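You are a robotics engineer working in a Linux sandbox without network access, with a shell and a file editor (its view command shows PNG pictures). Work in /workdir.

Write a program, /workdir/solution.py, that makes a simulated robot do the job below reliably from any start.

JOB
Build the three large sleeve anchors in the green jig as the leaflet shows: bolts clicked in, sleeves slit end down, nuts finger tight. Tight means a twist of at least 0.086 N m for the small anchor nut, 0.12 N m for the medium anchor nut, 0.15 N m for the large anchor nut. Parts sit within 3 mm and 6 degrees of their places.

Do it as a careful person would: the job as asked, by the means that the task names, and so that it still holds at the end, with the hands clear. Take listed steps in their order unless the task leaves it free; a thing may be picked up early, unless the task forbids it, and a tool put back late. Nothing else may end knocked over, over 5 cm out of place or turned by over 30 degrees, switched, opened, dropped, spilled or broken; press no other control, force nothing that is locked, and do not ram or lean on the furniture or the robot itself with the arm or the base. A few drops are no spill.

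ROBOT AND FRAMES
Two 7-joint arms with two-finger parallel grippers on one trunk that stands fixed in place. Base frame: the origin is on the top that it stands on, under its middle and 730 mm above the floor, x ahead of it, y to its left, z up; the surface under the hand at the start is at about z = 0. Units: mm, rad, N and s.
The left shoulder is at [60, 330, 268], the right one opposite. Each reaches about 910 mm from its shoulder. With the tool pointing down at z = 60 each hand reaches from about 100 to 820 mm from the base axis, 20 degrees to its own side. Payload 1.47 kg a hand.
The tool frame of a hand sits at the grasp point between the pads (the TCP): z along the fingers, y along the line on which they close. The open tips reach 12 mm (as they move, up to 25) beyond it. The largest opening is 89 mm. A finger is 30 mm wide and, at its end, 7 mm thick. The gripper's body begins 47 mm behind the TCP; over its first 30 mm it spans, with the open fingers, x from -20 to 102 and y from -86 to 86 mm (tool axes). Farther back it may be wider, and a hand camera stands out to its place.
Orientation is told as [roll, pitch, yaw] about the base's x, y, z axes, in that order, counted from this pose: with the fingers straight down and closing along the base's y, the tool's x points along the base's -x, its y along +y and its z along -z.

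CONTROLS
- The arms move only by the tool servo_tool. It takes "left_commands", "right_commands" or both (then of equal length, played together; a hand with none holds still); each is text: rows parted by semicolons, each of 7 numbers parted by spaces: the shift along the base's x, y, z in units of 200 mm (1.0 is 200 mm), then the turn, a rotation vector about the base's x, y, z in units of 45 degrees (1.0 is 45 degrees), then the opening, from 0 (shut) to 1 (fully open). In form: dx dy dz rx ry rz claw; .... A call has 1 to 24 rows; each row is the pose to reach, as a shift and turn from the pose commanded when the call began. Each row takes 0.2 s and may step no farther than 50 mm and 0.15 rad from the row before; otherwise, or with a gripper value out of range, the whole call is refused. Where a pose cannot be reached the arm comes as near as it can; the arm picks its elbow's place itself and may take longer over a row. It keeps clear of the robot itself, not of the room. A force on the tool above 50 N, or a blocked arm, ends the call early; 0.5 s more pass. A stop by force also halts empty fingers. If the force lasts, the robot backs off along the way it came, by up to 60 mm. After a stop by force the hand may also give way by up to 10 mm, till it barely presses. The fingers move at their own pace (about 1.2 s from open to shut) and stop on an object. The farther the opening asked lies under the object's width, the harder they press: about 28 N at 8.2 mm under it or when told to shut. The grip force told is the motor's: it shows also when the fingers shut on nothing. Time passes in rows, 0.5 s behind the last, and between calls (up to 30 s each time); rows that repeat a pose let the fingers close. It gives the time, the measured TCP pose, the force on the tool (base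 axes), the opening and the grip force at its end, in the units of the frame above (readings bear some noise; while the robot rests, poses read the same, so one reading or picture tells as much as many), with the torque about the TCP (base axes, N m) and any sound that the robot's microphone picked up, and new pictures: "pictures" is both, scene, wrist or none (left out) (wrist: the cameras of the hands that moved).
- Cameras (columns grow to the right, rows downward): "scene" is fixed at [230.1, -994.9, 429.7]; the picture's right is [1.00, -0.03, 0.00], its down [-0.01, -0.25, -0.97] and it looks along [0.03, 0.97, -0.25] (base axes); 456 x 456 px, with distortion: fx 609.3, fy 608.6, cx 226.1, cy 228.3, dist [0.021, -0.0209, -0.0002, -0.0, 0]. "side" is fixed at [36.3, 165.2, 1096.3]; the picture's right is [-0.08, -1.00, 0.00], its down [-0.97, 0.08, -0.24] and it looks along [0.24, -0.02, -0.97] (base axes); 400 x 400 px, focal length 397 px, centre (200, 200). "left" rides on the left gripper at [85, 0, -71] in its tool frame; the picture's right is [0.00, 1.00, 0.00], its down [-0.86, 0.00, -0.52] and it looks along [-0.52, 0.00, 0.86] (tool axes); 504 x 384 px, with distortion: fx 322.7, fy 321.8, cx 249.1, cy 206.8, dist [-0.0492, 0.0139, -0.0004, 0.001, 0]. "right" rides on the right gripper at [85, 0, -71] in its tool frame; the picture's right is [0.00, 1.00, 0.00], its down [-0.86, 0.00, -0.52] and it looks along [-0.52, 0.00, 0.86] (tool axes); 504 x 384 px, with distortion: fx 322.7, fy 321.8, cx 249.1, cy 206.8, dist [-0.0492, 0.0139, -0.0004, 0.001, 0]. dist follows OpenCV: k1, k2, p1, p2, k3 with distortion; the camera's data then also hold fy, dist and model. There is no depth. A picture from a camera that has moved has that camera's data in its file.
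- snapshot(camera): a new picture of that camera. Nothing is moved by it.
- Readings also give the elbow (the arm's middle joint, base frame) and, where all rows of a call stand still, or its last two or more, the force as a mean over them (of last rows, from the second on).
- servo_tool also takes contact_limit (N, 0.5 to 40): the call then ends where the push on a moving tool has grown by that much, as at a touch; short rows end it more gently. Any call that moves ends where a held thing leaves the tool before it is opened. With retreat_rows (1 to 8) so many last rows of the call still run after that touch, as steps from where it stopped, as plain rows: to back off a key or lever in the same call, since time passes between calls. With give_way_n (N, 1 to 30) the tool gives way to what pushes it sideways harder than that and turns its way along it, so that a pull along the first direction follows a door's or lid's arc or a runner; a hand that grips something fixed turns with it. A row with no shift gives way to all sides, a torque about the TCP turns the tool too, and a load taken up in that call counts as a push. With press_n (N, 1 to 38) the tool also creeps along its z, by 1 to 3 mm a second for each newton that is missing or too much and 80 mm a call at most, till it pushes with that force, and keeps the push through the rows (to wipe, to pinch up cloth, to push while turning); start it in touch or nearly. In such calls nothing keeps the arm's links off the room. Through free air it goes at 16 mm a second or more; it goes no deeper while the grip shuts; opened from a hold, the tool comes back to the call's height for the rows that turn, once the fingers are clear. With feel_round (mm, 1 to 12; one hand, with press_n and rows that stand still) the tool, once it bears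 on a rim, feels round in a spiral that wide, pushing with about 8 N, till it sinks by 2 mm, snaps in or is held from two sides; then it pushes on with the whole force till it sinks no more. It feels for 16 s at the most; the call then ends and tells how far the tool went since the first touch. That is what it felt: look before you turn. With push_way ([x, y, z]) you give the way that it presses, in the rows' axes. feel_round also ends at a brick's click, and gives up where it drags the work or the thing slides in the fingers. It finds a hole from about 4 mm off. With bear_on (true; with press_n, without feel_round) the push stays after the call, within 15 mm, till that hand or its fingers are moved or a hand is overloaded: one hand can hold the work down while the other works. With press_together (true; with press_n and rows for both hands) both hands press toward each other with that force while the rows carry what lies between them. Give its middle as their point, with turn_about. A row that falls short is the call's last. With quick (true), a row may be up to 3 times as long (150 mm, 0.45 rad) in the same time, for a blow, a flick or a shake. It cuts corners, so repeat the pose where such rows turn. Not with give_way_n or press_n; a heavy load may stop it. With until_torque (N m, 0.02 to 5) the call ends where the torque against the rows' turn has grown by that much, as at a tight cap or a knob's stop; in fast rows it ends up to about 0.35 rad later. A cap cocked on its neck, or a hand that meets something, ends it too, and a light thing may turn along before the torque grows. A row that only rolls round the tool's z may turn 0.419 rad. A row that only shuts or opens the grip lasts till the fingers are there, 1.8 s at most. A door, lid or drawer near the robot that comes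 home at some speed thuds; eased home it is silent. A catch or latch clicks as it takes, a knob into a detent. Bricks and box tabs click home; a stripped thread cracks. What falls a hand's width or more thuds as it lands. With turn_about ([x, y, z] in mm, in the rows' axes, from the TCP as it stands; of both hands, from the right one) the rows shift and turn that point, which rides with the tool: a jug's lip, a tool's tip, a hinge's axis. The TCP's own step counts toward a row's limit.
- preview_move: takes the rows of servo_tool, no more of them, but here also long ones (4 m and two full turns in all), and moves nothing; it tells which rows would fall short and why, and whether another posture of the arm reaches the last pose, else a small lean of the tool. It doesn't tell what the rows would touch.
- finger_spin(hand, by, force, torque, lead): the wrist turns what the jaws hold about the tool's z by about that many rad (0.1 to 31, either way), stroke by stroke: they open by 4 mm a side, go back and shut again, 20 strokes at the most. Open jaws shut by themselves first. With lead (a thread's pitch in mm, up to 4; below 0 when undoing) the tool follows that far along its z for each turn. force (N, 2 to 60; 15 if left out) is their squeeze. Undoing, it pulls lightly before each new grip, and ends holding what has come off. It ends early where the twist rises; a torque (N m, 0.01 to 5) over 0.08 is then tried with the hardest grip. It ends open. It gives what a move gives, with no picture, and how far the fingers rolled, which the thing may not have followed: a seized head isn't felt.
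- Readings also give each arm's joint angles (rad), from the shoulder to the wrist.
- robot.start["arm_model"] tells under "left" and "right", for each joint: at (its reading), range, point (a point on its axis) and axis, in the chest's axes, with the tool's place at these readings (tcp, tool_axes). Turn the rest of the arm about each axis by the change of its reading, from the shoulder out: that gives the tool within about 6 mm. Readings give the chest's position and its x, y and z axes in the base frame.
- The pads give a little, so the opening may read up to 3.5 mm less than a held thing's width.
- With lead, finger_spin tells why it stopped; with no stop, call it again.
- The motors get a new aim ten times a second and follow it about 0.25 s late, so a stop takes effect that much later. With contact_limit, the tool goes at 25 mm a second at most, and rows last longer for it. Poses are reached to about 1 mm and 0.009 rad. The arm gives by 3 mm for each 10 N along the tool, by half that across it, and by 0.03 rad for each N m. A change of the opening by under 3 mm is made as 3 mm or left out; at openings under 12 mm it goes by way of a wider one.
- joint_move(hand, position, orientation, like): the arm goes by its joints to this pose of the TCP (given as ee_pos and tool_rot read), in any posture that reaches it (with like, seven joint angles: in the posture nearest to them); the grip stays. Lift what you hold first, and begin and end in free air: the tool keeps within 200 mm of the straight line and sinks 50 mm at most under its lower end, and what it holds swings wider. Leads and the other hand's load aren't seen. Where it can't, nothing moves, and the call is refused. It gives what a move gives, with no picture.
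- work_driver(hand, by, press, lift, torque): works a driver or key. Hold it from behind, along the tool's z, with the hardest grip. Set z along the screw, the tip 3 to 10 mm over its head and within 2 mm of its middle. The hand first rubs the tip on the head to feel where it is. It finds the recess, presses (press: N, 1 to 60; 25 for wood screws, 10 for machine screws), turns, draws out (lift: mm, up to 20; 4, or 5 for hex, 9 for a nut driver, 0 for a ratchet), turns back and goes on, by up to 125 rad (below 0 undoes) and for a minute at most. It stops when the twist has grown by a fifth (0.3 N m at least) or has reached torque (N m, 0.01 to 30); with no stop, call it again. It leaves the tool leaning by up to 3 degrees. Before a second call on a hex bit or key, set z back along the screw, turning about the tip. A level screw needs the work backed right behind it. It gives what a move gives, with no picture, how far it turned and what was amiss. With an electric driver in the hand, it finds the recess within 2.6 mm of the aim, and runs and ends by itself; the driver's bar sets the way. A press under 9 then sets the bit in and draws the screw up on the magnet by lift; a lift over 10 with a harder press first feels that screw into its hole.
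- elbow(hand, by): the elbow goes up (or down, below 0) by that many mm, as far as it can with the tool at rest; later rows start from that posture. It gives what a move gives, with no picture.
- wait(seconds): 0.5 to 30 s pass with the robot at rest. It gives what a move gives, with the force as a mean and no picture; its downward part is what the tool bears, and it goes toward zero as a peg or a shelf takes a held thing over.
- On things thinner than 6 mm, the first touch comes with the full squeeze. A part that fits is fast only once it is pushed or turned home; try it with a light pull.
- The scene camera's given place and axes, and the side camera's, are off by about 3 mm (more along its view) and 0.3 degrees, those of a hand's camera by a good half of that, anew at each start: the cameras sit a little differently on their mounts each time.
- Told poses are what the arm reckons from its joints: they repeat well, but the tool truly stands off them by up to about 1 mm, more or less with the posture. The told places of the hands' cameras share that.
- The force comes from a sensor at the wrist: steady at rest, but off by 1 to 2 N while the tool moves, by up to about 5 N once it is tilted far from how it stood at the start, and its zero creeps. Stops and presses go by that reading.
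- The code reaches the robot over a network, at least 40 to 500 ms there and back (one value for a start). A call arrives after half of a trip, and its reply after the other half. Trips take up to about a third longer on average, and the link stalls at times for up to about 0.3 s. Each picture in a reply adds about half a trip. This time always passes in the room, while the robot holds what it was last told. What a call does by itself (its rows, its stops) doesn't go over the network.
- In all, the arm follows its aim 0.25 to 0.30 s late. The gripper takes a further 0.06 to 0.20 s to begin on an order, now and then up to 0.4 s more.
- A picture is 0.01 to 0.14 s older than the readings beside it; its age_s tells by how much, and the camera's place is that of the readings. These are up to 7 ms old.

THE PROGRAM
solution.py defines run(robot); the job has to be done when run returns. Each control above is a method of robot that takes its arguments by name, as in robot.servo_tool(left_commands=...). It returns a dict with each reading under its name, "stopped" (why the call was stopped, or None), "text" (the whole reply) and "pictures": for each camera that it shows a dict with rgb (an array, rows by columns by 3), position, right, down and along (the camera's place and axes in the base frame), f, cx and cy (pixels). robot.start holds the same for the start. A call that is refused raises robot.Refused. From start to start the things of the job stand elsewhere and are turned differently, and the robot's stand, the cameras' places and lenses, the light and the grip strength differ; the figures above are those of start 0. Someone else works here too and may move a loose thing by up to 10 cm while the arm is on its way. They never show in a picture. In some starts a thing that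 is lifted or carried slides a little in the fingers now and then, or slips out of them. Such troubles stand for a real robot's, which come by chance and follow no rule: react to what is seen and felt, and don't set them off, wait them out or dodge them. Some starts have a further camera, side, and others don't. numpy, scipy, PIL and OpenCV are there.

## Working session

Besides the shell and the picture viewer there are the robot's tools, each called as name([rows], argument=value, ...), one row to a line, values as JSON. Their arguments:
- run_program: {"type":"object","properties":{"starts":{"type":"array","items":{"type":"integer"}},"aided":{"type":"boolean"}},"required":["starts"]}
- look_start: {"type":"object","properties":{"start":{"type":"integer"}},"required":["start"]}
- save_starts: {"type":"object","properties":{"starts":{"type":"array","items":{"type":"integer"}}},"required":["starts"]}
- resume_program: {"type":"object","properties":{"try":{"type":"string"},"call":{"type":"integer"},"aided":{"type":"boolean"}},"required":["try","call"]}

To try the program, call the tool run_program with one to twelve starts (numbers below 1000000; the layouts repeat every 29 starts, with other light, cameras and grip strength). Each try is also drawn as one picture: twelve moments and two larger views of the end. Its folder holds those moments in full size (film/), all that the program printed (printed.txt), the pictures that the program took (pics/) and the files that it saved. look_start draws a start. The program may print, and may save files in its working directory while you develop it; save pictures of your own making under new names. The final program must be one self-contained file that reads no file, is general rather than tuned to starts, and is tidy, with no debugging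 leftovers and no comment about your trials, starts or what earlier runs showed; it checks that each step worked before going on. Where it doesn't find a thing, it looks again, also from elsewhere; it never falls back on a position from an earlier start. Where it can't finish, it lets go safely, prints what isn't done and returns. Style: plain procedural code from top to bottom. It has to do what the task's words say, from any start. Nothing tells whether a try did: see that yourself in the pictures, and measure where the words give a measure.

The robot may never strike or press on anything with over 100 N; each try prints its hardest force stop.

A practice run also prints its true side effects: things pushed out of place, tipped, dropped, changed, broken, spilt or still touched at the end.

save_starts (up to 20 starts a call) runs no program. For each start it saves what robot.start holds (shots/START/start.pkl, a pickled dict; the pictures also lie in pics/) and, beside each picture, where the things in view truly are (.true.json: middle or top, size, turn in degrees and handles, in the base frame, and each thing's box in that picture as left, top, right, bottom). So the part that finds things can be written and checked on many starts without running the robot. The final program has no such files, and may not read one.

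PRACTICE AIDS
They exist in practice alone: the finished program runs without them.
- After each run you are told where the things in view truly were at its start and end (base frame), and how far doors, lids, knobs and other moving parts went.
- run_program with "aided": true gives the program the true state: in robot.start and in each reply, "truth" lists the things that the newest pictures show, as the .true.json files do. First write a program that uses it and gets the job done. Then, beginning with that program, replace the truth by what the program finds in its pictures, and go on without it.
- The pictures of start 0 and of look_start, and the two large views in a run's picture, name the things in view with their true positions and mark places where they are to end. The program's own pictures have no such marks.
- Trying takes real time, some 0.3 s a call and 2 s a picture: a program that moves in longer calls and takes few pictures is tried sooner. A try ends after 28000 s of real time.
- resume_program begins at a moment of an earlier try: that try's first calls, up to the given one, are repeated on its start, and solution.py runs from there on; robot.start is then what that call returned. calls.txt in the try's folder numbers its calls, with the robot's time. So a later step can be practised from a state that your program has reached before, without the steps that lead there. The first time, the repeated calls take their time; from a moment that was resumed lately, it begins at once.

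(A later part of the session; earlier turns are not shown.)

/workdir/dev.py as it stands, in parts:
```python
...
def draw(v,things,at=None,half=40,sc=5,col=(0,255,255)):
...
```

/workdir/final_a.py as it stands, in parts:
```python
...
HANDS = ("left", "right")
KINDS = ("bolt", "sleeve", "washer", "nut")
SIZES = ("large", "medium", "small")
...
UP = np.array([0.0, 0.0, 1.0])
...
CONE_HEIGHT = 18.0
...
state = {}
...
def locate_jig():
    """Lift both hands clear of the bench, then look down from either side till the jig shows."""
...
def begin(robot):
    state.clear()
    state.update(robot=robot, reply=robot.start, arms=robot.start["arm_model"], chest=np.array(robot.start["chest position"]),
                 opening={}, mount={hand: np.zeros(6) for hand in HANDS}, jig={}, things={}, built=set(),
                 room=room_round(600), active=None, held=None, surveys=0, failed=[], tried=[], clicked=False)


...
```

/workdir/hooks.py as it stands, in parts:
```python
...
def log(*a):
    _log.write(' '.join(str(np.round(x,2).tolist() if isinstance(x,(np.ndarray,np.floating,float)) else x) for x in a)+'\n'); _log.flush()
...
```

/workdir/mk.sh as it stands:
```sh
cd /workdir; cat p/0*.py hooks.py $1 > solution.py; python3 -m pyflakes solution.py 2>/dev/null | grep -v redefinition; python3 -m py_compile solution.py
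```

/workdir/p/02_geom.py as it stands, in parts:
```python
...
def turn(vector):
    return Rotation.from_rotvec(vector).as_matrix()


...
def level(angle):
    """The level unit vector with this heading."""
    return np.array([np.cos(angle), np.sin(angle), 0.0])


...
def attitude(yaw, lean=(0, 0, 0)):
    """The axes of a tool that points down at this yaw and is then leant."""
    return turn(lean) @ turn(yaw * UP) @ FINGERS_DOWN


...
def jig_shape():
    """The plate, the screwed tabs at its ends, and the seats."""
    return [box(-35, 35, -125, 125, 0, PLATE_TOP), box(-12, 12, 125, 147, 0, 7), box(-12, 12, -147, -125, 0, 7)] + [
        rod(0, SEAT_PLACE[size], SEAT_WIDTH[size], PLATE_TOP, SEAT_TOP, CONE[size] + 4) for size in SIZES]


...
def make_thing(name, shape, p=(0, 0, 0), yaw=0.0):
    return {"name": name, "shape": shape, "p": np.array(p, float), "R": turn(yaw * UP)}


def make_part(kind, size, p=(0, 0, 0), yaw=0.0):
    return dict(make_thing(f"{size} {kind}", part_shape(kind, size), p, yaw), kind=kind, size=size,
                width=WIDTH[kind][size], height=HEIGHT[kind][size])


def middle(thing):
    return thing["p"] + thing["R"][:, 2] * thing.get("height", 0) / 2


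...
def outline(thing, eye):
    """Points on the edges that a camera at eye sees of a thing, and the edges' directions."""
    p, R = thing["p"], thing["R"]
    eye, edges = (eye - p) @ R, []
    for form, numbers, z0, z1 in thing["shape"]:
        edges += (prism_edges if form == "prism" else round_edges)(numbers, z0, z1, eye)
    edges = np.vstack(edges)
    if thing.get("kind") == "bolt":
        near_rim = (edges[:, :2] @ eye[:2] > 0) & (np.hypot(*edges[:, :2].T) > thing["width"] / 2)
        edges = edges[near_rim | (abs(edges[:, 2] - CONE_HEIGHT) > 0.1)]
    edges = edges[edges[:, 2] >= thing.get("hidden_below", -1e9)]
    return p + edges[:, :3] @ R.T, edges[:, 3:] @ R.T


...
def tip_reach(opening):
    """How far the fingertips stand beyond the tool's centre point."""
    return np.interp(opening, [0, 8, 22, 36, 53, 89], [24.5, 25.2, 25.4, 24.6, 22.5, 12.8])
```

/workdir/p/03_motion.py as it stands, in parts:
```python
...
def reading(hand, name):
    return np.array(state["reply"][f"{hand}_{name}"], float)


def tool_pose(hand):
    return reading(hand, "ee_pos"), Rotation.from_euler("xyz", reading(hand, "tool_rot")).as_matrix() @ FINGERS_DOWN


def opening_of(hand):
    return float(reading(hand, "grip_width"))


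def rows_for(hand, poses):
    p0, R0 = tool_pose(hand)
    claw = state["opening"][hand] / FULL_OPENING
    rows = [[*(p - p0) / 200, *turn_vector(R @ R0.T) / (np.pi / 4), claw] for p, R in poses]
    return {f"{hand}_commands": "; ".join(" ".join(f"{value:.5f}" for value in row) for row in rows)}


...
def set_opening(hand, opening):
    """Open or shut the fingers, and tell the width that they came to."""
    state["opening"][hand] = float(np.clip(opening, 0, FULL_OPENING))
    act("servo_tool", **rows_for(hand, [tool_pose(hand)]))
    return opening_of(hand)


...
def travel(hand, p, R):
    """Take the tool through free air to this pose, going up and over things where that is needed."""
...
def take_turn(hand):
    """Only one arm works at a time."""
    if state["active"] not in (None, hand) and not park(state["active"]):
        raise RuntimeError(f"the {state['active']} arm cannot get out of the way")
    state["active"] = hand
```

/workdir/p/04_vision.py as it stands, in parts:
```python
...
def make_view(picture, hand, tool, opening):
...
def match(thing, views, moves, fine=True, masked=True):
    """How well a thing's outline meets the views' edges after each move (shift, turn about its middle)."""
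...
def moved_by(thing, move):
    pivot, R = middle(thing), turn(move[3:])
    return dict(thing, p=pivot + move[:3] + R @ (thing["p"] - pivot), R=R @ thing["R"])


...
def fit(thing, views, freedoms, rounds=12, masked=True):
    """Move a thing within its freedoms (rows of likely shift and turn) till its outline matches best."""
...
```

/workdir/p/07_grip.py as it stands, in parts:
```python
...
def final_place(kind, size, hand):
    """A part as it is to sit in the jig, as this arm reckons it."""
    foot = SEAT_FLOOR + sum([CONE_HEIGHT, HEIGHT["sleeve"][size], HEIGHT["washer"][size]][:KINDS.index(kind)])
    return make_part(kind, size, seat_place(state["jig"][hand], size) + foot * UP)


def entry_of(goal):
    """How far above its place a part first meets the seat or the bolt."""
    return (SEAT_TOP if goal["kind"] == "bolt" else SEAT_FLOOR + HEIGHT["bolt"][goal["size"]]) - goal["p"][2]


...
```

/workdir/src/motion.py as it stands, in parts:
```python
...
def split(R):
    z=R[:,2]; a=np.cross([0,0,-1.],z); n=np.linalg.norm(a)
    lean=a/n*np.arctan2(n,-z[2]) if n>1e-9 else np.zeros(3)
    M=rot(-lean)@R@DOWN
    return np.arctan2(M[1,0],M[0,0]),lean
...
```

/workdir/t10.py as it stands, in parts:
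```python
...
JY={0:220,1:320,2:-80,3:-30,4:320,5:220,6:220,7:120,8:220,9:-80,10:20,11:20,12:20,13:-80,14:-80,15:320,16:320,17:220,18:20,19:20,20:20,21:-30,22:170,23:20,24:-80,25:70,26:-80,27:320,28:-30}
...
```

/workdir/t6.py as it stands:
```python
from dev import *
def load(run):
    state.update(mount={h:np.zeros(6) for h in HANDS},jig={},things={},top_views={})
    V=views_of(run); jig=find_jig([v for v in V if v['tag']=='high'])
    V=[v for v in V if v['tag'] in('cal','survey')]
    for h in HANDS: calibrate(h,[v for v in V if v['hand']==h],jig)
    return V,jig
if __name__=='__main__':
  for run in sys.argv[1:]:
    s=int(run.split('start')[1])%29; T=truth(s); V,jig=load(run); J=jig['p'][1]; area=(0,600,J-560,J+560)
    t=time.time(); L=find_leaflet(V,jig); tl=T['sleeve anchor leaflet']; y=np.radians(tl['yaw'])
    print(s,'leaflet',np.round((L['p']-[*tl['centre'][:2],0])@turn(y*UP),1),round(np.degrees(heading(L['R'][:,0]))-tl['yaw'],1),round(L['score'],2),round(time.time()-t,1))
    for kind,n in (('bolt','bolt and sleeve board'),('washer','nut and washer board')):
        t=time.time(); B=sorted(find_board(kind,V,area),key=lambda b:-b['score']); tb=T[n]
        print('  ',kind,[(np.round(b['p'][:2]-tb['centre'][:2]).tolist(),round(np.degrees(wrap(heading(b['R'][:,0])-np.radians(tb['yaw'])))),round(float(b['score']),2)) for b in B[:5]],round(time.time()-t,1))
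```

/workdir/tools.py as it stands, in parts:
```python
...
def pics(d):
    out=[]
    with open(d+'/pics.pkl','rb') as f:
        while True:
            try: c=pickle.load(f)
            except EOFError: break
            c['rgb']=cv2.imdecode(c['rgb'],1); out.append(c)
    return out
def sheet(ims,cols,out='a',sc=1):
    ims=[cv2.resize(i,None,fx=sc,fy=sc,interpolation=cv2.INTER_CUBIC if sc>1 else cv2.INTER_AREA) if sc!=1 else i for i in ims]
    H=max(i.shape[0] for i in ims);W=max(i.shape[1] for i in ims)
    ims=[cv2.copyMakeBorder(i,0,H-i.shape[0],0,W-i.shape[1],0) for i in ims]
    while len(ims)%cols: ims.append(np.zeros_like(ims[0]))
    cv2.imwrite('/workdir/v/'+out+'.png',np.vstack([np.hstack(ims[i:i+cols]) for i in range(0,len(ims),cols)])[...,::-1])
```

```bash
cd /workdir && cat > t24.py <<'E'
from dev import *
def note(*a): print(*a)
def load(run,calls,mount):
    d='/workdir/runs/'+run
    c=[l.split() for l in open(d+'/calls.txt')]
    snaps=[int(x[0]) for x in c if x[3]=='snapshot']
    fs=sorted(glob.glob(d+'/pics/*.png'),key=lambda f:int(f.split('/')[-1].split('_')[0])); fs=dict(zip(snaps,fs[len(fs)-len(snaps):]))
    out=[]
    for k,w in calls:
        f=fs[k]; j=json.load(open(f[:-4]+'.json')); j['rgb']=cv2.imread(f)[...,::-1].copy(); h=f.split('_')[-1][:-4]
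        state['mount'][h]=mount[h]
        A=np.array([j['right'],j['down'],j['along']]); T=np.array([[0,1,0],[-0.857,0,-0.516],[-0.516,0,0.857]]); R=A.T@T
        out.append(make_view(j,h,(np.array(j['position'])-R@(85,0,-71),R),w))
    return out
if __name__=='__main__':
    P=pics('runs/033_start139'); mount={c['hand']:c['mount'] for c in P}
    goal=make_part('bolt','small',(289.8,105.5,14))
    for calls in ([(151,26),(153,26)],[(167,0),(169,0)],[(172,26),(174,26)]):
        views=load('032_start139',calls,mount)
        rises=np.outer(np.arange(-4,18,1.),(0,0,1,0,0,0))
        print(calls,match(goal,views,rises).round(2))
        for g in (goal,moved_by(goal,rises[match(goal,views,rises).argmax()])):
            s=fit(g,views,np.diag([1,1,1,0,0,0])); print((s['p']-goal['p']).round(1),s['score'].round(2))
        if calls[0][0]==167: sheet([draw(v,[goal],middle(goal),70,4) for v in views],2,'a')
E
python3 t24.py
cat > ex.py <<'E'
def run(robot):
    begin(robot); state['opening']={k:opening_of(k) for k in HANDS}
    for h in HANDS: log(h,tool_pose(h)[0],reading(h,'joint angles'))
    for h,p,R in [('right',np.array([93,260,40.]),attitude(-1.1,0.8*level(0.44))),('right',np.array([113,220,40.]),attitude(-1.1,0.8*level(0.44))),('right',np.array([150,200,40.]),attitude(-1.1,0.3*level(0.44))),
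       ('right',np.array([174.8, -330.44, 82.26]),attitude(-2.74,[-0.33, 0.37, 0.0])),('left',np.array([174.8, 330.44, 82.26]),attitude(2.74,[0.33, 0.37, 0.0])),('left',np.array([250, 330.44, 82.26]),attitude(2.74,[0.33, 0.37, 0.0]))]:
        t=time.time()
        try:
            r=robot.preview_move(**rows_for(h,[(p,R)])); log(h,p,{k:v for k,v in r.items()},time.time()-t)
        except robot.Refused as e: log('refused',e)
E
sh mk.sh ex.py; cat > /dev/null <<'E'
E
sed -n 339,349p runs/032_start137/calls.txt
```

```text
[(151, 26), (153, 26)] [0.37 0.45 0.55 0.63 0.66 0.64 0.6  0.55 0.47 0.42 0.39 0.39 0.39 0.41
 0.42 0.42 0.42 0.42 0.41 0.4  0.39 0.39]
[ 0.3 -0.3  0. ] 0.67
[ 0.3 -0.3  0. ] 0.67
[(167, 0), (169, 0)] [0.53 0.6  0.63 0.61 0.6  0.58 0.54 0.48 0.45 0.45 0.46 0.48 0.52 0.55
 0.55 0.55 0.54 0.55 0.55 0.56 0.57 0.6 ]
[-0.8  0.3 -0.1] 0.63
[-0.1  0.  -1.9] 0.63
[(172, 26), (174, 26)] [0.53 0.61 0.65 0.66 0.64 0.6  0.54 0.47 0.42 0.39 0.39 0.39 0.39 0.4
 0.4  0.4  0.39 0.39 0.4  0.42 0.45 0.47]
[ 0.3 -0.3 -0.6] 0.67
[ 0.3 -0.3 -0.7] 0.67
339 649.3 s servo_tool
340 652.8 s joint_move
341 654.9 s joint_move
342 656.4 s joint_move
343 657.5 s servo_tool
344 658.7 s joint_move
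345 659.7 s joint_move
346 660.7 s servo_tool
347 661.7 s joint_move
348 662.6 s servo_tool
349 665.5 s joint_move
```

run_program(starts=[0])

```text
start 0: the program ran to its end; ended at 2 s after 6 calls; force stops 0; side effects: none; picture: runs/034_start0/film.png
truly, at the start (base frame, mm): small slit sleeve middle [268.0, 355.0, 29.0], turned -162.0 degrees; small anchor washer middle [316.0, -128.0, 19.0], turned -91.0 degrees; medium slit sleeve middle [407.0, 328.0, 35.0], turned 20.0 degrees; medium anchor washer middle [319.0, 4.0, 19.0], turned -91.0 degrees; large slit sleeve middle [442.0, 209.0, 41.0], turned 33.0 degrees; large anchor washer middle [318.0, -62.0, 19.0], turned -91.0 degrees; small cone bolt middle [232.0, 468.0, 54.0], turned -69.0 degrees; small anchor nut middle [375.0, 284.0, 5.0], turned -15.0 degrees; medium cone bolt middle [193.0, 570.0, 62.0], turned -69.0 degrees; medium anchor nut middle [271.0, -156.0, 15.0], turned 85.0 degrees; large cone bolt middle [213.0, 519.0, 69.0], turned -69.0 degrees; large anchor nut middle [206.0, -83.0, 15.0], turned 90.0 degrees; nut and washer board middle [283.0, -62.0, 11.0], turned -91.0 degrees; sleeve anchor leaflet middle [586.0, 272.0, 133.0], turned -88.0 degrees; bolt and sleeve board middle [180.0, 507.0, 15.0], turned -69.0 degrees
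truly, at the end (base frame, mm): small slit sleeve middle [268.0, 355.0, 29.0], turned -162.0 degrees; small anchor washer middle [316.0, -128.0, 19.0], turned -91.0 degrees; medium slit sleeve middle [407.0, 328.0, 35.0], turned 20.0 degrees; medium anchor washer middle [319.0, 4.0, 19.0], turned -91.0 degrees; large slit sleeve middle [442.0, 209.0, 41.0], turned 33.0 degrees; large anchor washer middle [318.0, -62.0, 19.0], turned -91.0 degrees; small cone bolt middle [232.0, 468.0, 54.0], turned -69.0 degrees; small anchor nut middle [375.0, 284.0, 5.0], turned -15.0 degrees; medium cone bolt middle [193.0, 570.0, 62.0], turned -69.0 degrees; medium anchor nut middle [271.0, -156.0, 15.0], turned 85.0 degrees; large cone bolt middle [213.0, 519.0, 69.0], turned -69.0 degrees; large anchor nut middle [206.0, -83.0, 15.0], turned 90.0 degrees; nut and washer board middle [283.0, -62.0, 11.0], turned -91.0 degrees; sleeve anchor leaflet middle [586.0, 272.0, 133.0], turned -88.0 degrees; bolt and sleeve board middle [180.0, 507.0, 15.0], turned -69.0 degrees
```

```bash
cd /workdir && cat runs/034_start0/log.txt | cut -c1-1200
```

```text
left [186.0, 710.1, 334.5] [-1.24, -0.27, -0.01, 2.01, -0.0, 1.4, 1.89]
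right [387.6, 57.7, 311.9] [0.79, 0.1, 0.09, 1.69, -0.01, 1.36, -2.26]
right [93.0, 260.0, 40.0] {'stopped': None, 'text': "right hand would fall short: row 1 (row 1: the arm would meet the robot's body; short by 14.0 mm and 0.035 rad; no clear posture reaches the last pose from here)", 'right hand would fall short': "row 1 (row 1: the arm would meet the robot's body; short by 14.0 mm and 0.035 rad; no clear posture reaches the last pose from here)", 'pictures': {}} 0.41
right [113.0, 220.0, 40.0] {'stopped': None, 'text': 'every row is in reach', 'every row is in reach': '', 'pictures': {}} 0.22
right [150.0, 200.0, 40.0] {'stopped': None, 'text': 'every row is in reach', 'every row is in reach': '', 'pictures': {}} 0.19
right [174.8, -330.44, 82.26] {'stopped': None, 'text': 'every row is in reach', 'every row is in reach': '', 'pictures': {}} 0.24
left [174.8, 330.44, 82.26] {'stopped': None, 'text': "left hand would fall short: row 1 (row 1: the arm would meet the robot's body; short by 221.0 mm and 1.344 rad; another posture of the arm reaches the last pose)", 'left hand would fall short': "row 1 (row 1: the arm would meet the robot's body; short by 221.0 mm and 1.344 rad; another posture of the arm reaches the last pose)", 'pictures': {}} 0.42
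left [250.0, 330.44, 82.26] {'stopped': None, 'text': 'left hand would fall short: row 1 (row 1: joint 2, 7 at its end (1 is at the shoulder); short by 197.0 mm and 1.169 rad; another posture of the arm reaches the last pose)', 'left hand would fall short': 'row 1 (row 1: joint 2, 7 at its end (1 is at the shoulder); short by 197.0 mm and 1.169 rad; another posture of the arm reaches the last pose)', 'pictures': {}} 0.44
```

View /workdir/v/a.png

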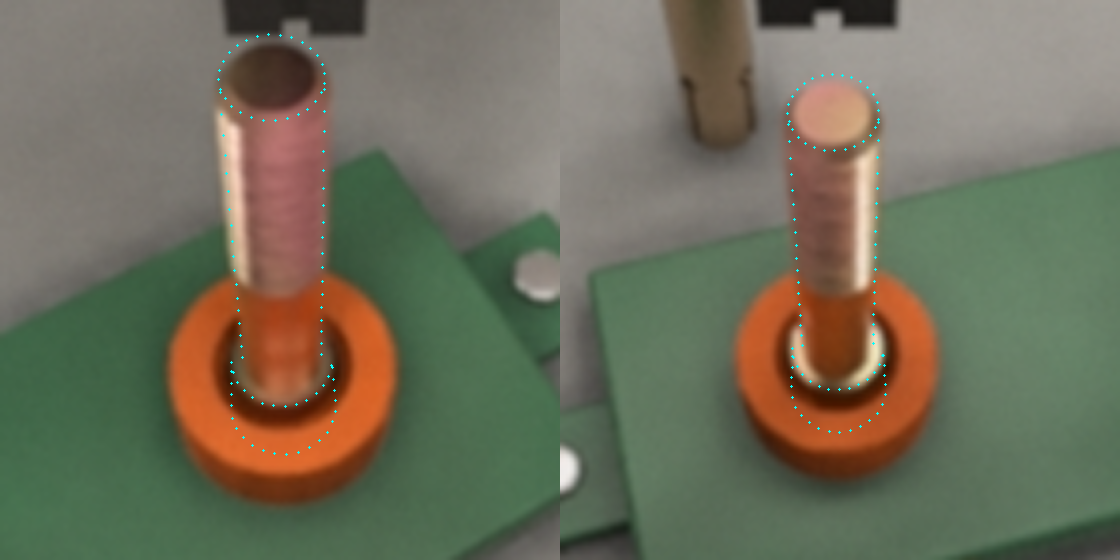

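```bash
cd /workdir && cat > ex.py <<'E'
import re
def probe(h,c,az,lean,roll,r0,z=9):
    """tips towards the axis c from azimuth az; how near do they get?"""
    R=attitude(az+roll,lean*level(az+np.pi/2))
    w=state['opening'][h]
    p=np.array([*c,z])+r0*level(az)-R[:,2]*tip_reach(w)
    r=state['robot'].preview_move(**rows_for(h,[(p+110*level(az)+40*UP,R),(p+60*level(az),R),(p,R)]))['text']
    if 'every row' in r: return '  ok '
    m=re.search(r'row 3: ([^;]*); short by ([0-9.]+) mm and ([0-9.]+)',r)
    if not m: return ' ?%s '%r[27:90]
    return '%4.0f'%(r0+float(m[2]))+('b' if 'body' in m[1] else 'j' if 'joint' in m[1] else 'x')+('' if 'no clear' in r else 'A' if 'another' in r else 'L')
def run(robot):
    begin(robot); state['opening']={k:opening_of(k) for k in HANDS}
    locate_jig(); take_turn('right')
    for w in (30,0):
      set_opening('right',w)
      for name,c,azs,r0 in (('other foot',(60,330),(-1.57,-1.1,-0.5),45),('mast',(0,0),(-0.8,0,0.6),35),('own foot',(60,-330),(0,0.8,-0.8),45)):
        for az in azs:
          for roll in (0,np.pi/2,-np.pi/2,np.pi):
            R=attitude(az+roll,0.5*level(az+np.pi/2)); p=np.array([*c,130])+230*level(az)
            if not travel('right',p,R): continue
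            log(w,name,az,'roll',round(roll,1),*[probe('right',c,az,lean,roll,r0) for lean in (0,0.3,0.6,0.9,1.15)])
E
sh mk.sh ex.py
```

```text
(no output)
```

run_program(starts=[4])

```text
start 4: the program ran to its end; ended at 167 s after 189 calls; force stops 0; side effects: none; picture: runs/035_start4/film.png
truly, at the start (base frame, mm): small slit sleeve middle [208.0, 332.0, 29.0], turned 133.0 degrees; small anchor washer middle [187.0, -52.0, 19.0], turned -110.0 degrees; medium slit sleeve middle [183.0, 285.0, 35.0], turned -21.0 degrees; medium anchor washer middle [233.0, 72.0, 19.0], turned -110.0 degrees; large slit sleeve middle [449.0, 597.0, 41.0], turned -159.0 degrees; large anchor washer middle [210.0, 10.0, 19.0], turned -110.0 degrees; small cone bolt middle [221.0, 566.0, 54.0], turned -88.0 degrees; small anchor nut middle [350.0, 55.0, 5.0], turned -76.0 degrees; medium cone bolt middle [217.0, 676.0, 62.0], turned -88.0 degrees; medium anchor nut middle [177.0, 96.0, 15.0], turned 142.0 degrees; large cone bolt middle [219.0, 621.0, 69.0], turned -88.0 degrees; large anchor nut middle [198.0, 196.0, 8.0], turned 28.0 degrees; bolt and sleeve board middle [184.0, 620.0, 15.0], turned -88.0 degrees; sleeve anchor leaflet middle [550.0, 324.0, 133.0], turned -95.0 degrees; nut and washer board middle [177.0, 22.0, 11.0], turned -110.0 degrees
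truly, at the end (base frame, mm): small slit sleeve middle [208.0, 332.0, 29.0], turned 133.0 degrees; small anchor washer middle [187.0, -52.0, 19.0], turned -110.0 degrees; medium slit sleeve middle [183.0, 285.0, 35.0], turned -21.0 degrees; medium anchor washer middle [233.0, 72.0, 19.0], turned -110.0 degrees; large slit sleeve middle [449.0, 597.0, 41.0], turned -159.0 degrees; large anchor washer middle [210.0, 10.0, 19.0], turned -110.0 degrees; small cone bolt middle [221.0, 566.0, 54.0], turned -88.0 degrees; small anchor nut middle [350.0, 55.0, 5.0], turned -76.0 degrees; medium cone bolt middle [217.0, 676.0, 62.0], turned -88.0 degrees; medium anchor nut middle [177.0, 96.0, 15.0], turned 142.0 degrees; large cone bolt middle [219.0, 621.0, 69.0], turned -88.0 degrees; large anchor nut middle [198.0, 196.0, 8.0], turned 28.0 degrees; nut and washer board middle [177.0, 22.0, 11.0], turned -110.0 degrees; sleeve anchor leaflet middle [550.0, 324.0, 133.0], turned -95.0 degrees
```

```bash
cd /workdir; grep -v "^  #\|^  pic" runs/035_start4/log.txt | cut -c1-260
```

```text
30 other foot -1.57 roll 0  ?: row 1, 2, 3 (row 1: the arm would meet the other arm; short b   ?: row 2, 3 (row 2: the arm would meet the robot's body; short b    95b   65b  ?: row 1, 2, 3 (row 1: the arm would meet the robot's body; shor 
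30 other foot -1.57 roll 1.6  ?: row 1, 2, 3 (row 1: the arm would meet the other arm; short b   ?: row 2, 3 (row 2: the arm would meet the robot's body; short b    86b   79b  ?: row 2, 3 (row 2: the arm would meet the robot's body; short b 
30 other foot -1.57 roll -1.6  ?: row 1, 2, 3 (row 1: the arm would meet the other arm; short b   ?: row 2, 3 (row 2: the arm would meet the robot's body; short b    86b   85b  ?: row 2, 3 (row 2: the arm would meet the robot's body; short b 
  TRAVEL FAILED right [60.18, 100.0, 130.0] 1.57 [0.5, 0.0, -0.0]
30 other foot -1.1 roll 0  ?: row 1, 2, 3 (row 1: the arm would meet the other arm; short b   ?: row 2, 3 (row 2: the arm would meet the robot's body; short b    92b   70b   61b
  TRAVEL FAILED right [164.33, 125.02, 130.0] 0.47 [0.45, 0.23, -0.0]
30 other foot -1.1 roll -1.6  ?: row 1, 2, 3 (row 1: the arm would meet the other arm; short b   ?: row 2, 3 (row 2: the arm would meet the robot's body; short b    94b   88b   80b
30 other foot -1.1 roll 3.1  ?: row 2, 3 (row 2: the arm would meet the other arm; short by 6    86b   77b   70b   61b
30 other foot -0.5 roll 0  ?: row 1, 2, 3 (row 1: the arm would meet the robot's body; shor   ?: row 2, 3 (row 2: the arm would meet the robot's body; short b    99b   76b   67b
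30 other foot -0.5 roll 1.6  ?: row 2, 3 (row 2: the arm would meet the other arm; short by 5   ?: row 2, 3 (row 2: the arm would meet the robot's body; short b   102b   95b   87b
30 other foot -0.5 roll -1.6  ?: row 2, 3 (row 2: the arm would meet the robot's body; short b   ?: row 2, 3 (row 2: the arm would meet the robot's body; short b   101b   95b   87b
30 other foot -0.5 roll 3.1  ?: row 2, 3 (row 2: the arm would meet the other arm; short by 2    91b   84b   76b   67b
  TRAVEL FAILED right [160.24, -164.99, 130.0] -0.8 [0.36, 0.35, -0.0]
  TRAVEL FAILED right [160.24, -164.99, 130.0] 0.77 [0.36, 0.35, -0.0]
  TRAVEL FAILED right [160.24, -164.99, 130.0] -2.37 [0.36, 0.35, -0.0]
  TRAVEL FAILED right [160.24, -164.99, 130.0] 2.34 [0.36, 0.35, -0.0]
  TRAVEL FAILED right [230.0, 0.0, 130.0] 0.0 [0.0, 0.5, -0.0]
  TRAVEL FAILED right [230.0, 0.0, 130.0] 1.57 [0.0, 0.5, -0.0]
  TRAVEL FAILED right [230.0, 0.0, 130.0] -1.57 [0.0, 0.5, -0.0]
  TRAVEL FAILED right [230.0, 0.0, 130.0] 3.14 [0.0, 0.5, -0.0]
30 mast 0.6 roll 0  ?: row 2, 3 (row 2: the arm would meet the robot's body; short b    80b   58b   52b   49b
30 mast 0.6 roll 1.6  ?: row 2, 3 (row 2: the arm would meet the robot's body; short b    78b   74b   66b   62b
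30 mast 0.6 roll -1.6  ?: row 2, 3 (row 2: the arm would meet the robot's body; short b    79b   74b   66b   62b
30 mast 0.6 roll 3.1   71b   61b   58b   52b   47b
  TRAVEL FAILED right [290.0, -330.0, 130.0] 0.0 [0.0, 0.5, -0.0]
  TRAVEL FAILED right [290.0, -330.0, 130.0] 1.57 [0.0, 0.5, -0.0]
  TRAVEL FAILED right [290.0, -330.0, 130.0] -1.57 [0.0, 0.5, -0.0]
  TRAVEL FAILED right [290.0, -330.0, 130.0] 3.14 [0.0, 0.5, -0.0]
  TRAVEL FAILED right [220.24, -165.01, 130.0] 0.8 [-0.36, 0.35, 0.0]
  TRAVEL FAILED right [220.24, -165.01, 130.0] 2.37 [-0.36, 0.35, 0.0]
  TRAVEL FAILED right [220.24, -165.01, 130.0] -0.77 [-0.36, 0.35, 0.0]
  TRAVEL FAILED right [220.24, -165.01, 130.0] -2.34 [-0.36, 0.35, 0.0]
  TRAVEL FAILED right [220.24, -494.99, 130.0] -0.8 [0.36, 0.35, -0.0]
  TRAVEL FAILED right [220.24, -494.99, 130.0] 0.77 [0.36, 0.35, -0.0]
  TRAVEL FAILED right [220.24, -494.99, 130.0] -2.37 [0.36, 0.35, -0.0]
  TRAVEL FAILED right [220.24, -494.99, 130.0] 2.34 [0.36, 0.35, -0.0]
0 other foot -1.57 roll 0  ?: row 1, 2, 3 (row 1: the arm would meet the other arm; short b   ?: row 2, 3 (row 2: the arm would meet the robot's body; short b    95b   63b  ?: row 1, 2, 3 (row 1: the arm would meet the robot's body; shor 
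0 other foot -1.57 roll 1.6  ?: row 1, 2, 3 (row 1: the arm would meet the other arm; short b   103x   74b   59b  ?: row 2, 3 (row 2: the arm would meet the robot's body; short b 
0 other foot -1.57 roll -1.6  ?: row 1, 2, 3 (row 1: the arm would meet the other arm; short b   103x   74b   59b  ?: row 2, 3 (row 2: the arm would meet the robot's body; short b 
  TRAVEL FAILED right [60.18, 100.0, 130.0] 1.57 [0.5, 0.0, -0.0]
0 other foot -1.1 roll 0  ?: row 1, 2, 3 (row 1: the arm would meet the other arm; short b   ?: row 2, 3 (row 2: the arm would meet the robot's body; short b    94b   69b   60b
  TRAVEL FAILED right [164.33, 125.02, 130.0] 0.47 [0.45, 0.23, -0.0]
0 other foot -1.1 roll -1.6  ?: row 1, 2, 3 (row 1: the arm would meet the other arm; short b   106b   81b   66b   55b
0 other foot -1.1 roll 3.1  ?: row 2, 3 (row 2: the arm would meet the other arm; short by 6    86b   76b   69b   59b
0 other foot -0.5 roll 0  ?: row 1, 2, 3 (row 1: the arm would meet the robot's body; shor   ?: row 2, 3 (row 2: the arm would meet the robot's body; short b    99b   76b   66b
0 other foot -0.5 roll 1.6  ?: row 2, 3 (row 2: the arm would meet the other arm; short by 5   ?: row 2, 3 (row 2: the arm would meet the robot's body; short b    90b   74b   63b
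0 other foot -0.5 roll -1.6  ?: row 2, 3 (row 2: the arm would meet the other arm; short by 3   ?: row 2, 3 (row 2: the arm would meet the robot's body; short b    89b   74b   64b
0 other foot -0.5 roll 3.1  ?: row 2, 3 (row 2: the arm would meet the other arm; short by 2    93b   85b   78b   69b
  TRAVEL FAILED right [160.24, -164.99, 130.0] -0.8 [0.36, 0.35, -0.0]
  TRAVEL FAILED right [160.24, -164.99, 130.0] 0.77 [0.36, 0.35, -0.0]
  TRAVEL FAILED right [160.24, -164.99, 130.0] -2.37 [0.36, 0.35, -0.0]
  TRAVEL FAILED right [160.24, -164.99, 130.0] 2.34 [0.36, 0.35, -0.0]
  TRAVEL FAILED right [230.0, 0.0, 130.0] 0.0 [0.0, 0.5, -0.0]
  TRAVEL FAILED right [230.0, 0.0, 130.0] 1.57 [0.0, 0.5, -0.0]
  TRAVEL FAILED right [230.0, 0.0, 130.0] -1.57 [0.0, 0.5, -0.0]
  TRAVEL FAILED right [230.0, 0.0, 130.0] 3.14 [0.0, 0.5, -0.0]
0 mast 0.6 roll 0  ?: row 2, 3 (row 2: the arm would meet the robot's body; short b    80b   59b   55b   51b
0 mast 0.6 roll 1.6   85b   64b   56b   51b   46b
0 mast 0.6 roll -1.6   85b   64b   56b   50b   44b
0 mast 0.6 roll 3.1   71b   64b   59b   54b   50b
  TRAVEL FAILED right [290.0, -330.0, 130.0] 0.0 [0.0, 0.5, -0.0]
  TRAVEL FAILED right [290.0, -330.0, 130.0] 1.57 [0.0, 0.5, -0.0]
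  TRAVEL FAILED right [290.0, -330.0, 130.0] -1.57 [0.0, 0.5, -0.0]
  TRAVEL FAILED right [290.0, -330.0, 130.0] 3.14 [0.0, 0.5, -0.0]
  TRAVEL FAILED right [220.24, -165.01, 130.0] 0.8 [-0.36, 0.35, 0.0]
  TRAVEL FAILED right [220.24, -165.01, 130.0] 2.37 [-0.36, 0.35, 0.0]
  TRAVEL FAILED right [220.24, -165.01, 130.0] -0.77 [-0.36, 0.35, 0.0]
  TRAVEL FAILED right [220.24, -165.01, 130.0] -2.34 [-0.36, 0.35, 0.0]
  TRAVEL FAILED right [220.24, -494.99, 130.0] -0.8 [0.36, 0.35, -0.0]
  TRAVEL FAILED right [220.24, -494.99, 130.0] 0.77 [0.36, 0.35, -0.0]
  TRAVEL FAILED right [220.24, -494.99, 130.0] -2.37 [0.36, 0.35, -0.0]
  TRAVEL FAILED right [220.24, -494.99, 130.0] 2.34 [0.36, 0.35, -0.0]
```

```bash
cd /workdir && nproc && ls runs/*/pics.pkl | wc -l && cat > t25.py <<'E'
from t10 import *
import re
from multiprocessing import Pool
def one(d):
    s=int(d.split('start')[1])%29; P=pics(d); out=[]; last=[]
    for l in open(d+'/log.txt'):
        if l.startswith('  pic'): last.append(int(l.split()[1]))
        if l.startswith('sits'):
            z,k=l.split()[1:3]; off=json.loads(re.search(r'\[.*\]',l)[0])
            vs=[]
            for i in last[-2:]:
                c=P[i]; state['mount'][c['hand']]=c['mount']; vs.append(make_view(c,c['hand'],c['pose'],c['width']))
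            if np.linalg.norm(off)>3: continue
            state['jig']={'left':make_thing('jig',jig_shape(),(240 if s in(22,25) else 290,JY[s],0))}
            row=[k,z]
            for kk in (k,)+KINDS[KINDS.index(k)+1:][:1]:
                g=final_place(kk,z,'left'); entry=entry_of(g)
                if kk=='bolt': g['hidden_below']=CONE_HEIGHT-1
                gs=[dict(g,R=turn(a*UP)) for a in np.radians([0,20,40] if kk=='nut' else [0])]
                F=np.diag([1,1,1,0,0,0.2*(kk=='nut')])
                a=max((fit(x,vs,F) for x in gs),key=lambda x:x['score'])
                rises=np.outer(np.arange(4,entry+2,0.5),(0,0,1,0,0,0))
                bs=[fit(moved_by(x,rises[match(x,vs,rises).argmax()]),vs,F) for x in gs]
                b=max([x['score'] for x in bs if x['p'][2]-g['p'][2]>3],default=0)
                row+=[a['score'],b,np.linalg.norm(a['p']-g['p'])]
            out.append(row)
    return out
if __name__=='__main__':
    ds=[os.path.dirname(f) for r in ('022','030','033') for f in glob.glob(f'runs/{r}_*/pics.pkl')]
    R=[r for o in Pool(4).map(one,ds) for r in o]
    for k in KINDS:
        for z in SIZES:
            A=np.array([r[2:] for r in R if r[:2]==[k,z]])
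            print(k,z,len(A),'present min/med %.2f %.2f'%(A[:,0].min(),np.median(A[:,0])),'raised max %.2f least lead %.2f'%(A[:,1].max(),(A[:,0]-A[:,1]).min()),'off max %.1f'%A[:,2].max(),*(['| next kind absent: at goal max %.2f raised max %.2f'%(A[:,3].max(),A[:,4].max())] if A.shape[1]>3 else []))
E
OMP_NUM_THREADS=1 timeout 560 python3 t25.py
```

```text
2
89
bolt large 28 present min/med 0.75 0.88 raised max 0.54 least lead 0.28 off max 2.1 | next kind absent: at goal max 0.27 raised max 0.37
bolt medium 23 present min/med 0.78 0.88 raised max 0.00 least lead 0.78 off max 2.2 | next kind absent: at goal max 0.31 raised max 0.37
bolt small 23 present min/med 0.74 0.79 raised max 0.00 least lead 0.74 off max 1.9 | next kind absent: at goal max 0.30 raised max 0.34
sleeve large 22 present min/med 0.67 0.73 raised max 0.00 least lead 0.67 off max 1.9 | next kind absent: at goal max 0.19 raised max 0.40
sleeve medium 22 present min/med 0.62 0.70 raised max 0.61 least lead 0.10 off max 1.6 | next kind absent: at goal max 0.20 raised max 0.42
sleeve small 21 present min/med 0.54 0.66 raised max 0.51 least lead 0.09 off max 1.5 | next kind absent: at goal max 0.35 raised max 0.40
washer large 21 present min/med 0.68 0.72 raised max 0.00 least lead 0.68 off max 1.7 | next kind absent: at goal max 0.35 raised max 0.23
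washer medium 21 present min/med 0.68 0.72 raised max 0.40 least lead 0.34 off max 1.5 | next kind absent: at goal max 0.36 raised max 0.23
washer small 21 present min/med 0.75 0.80 raised max 0.00 least lead 0.75 off max 2.0 | next kind absent: at goal max 0.45 raised max 0.25
nut large 21 present min/med 0.78 0.84 raised max 0.50 least lead 0.31 off max 1.3
nut medium 21 present min/med 0.60 0.73 raised max 0.62 least lead 0.14 off max 1.8
nut small 21 present min/med 0.64 0.68 raised max 0.65 least lead 0.05 off max 2.0
```

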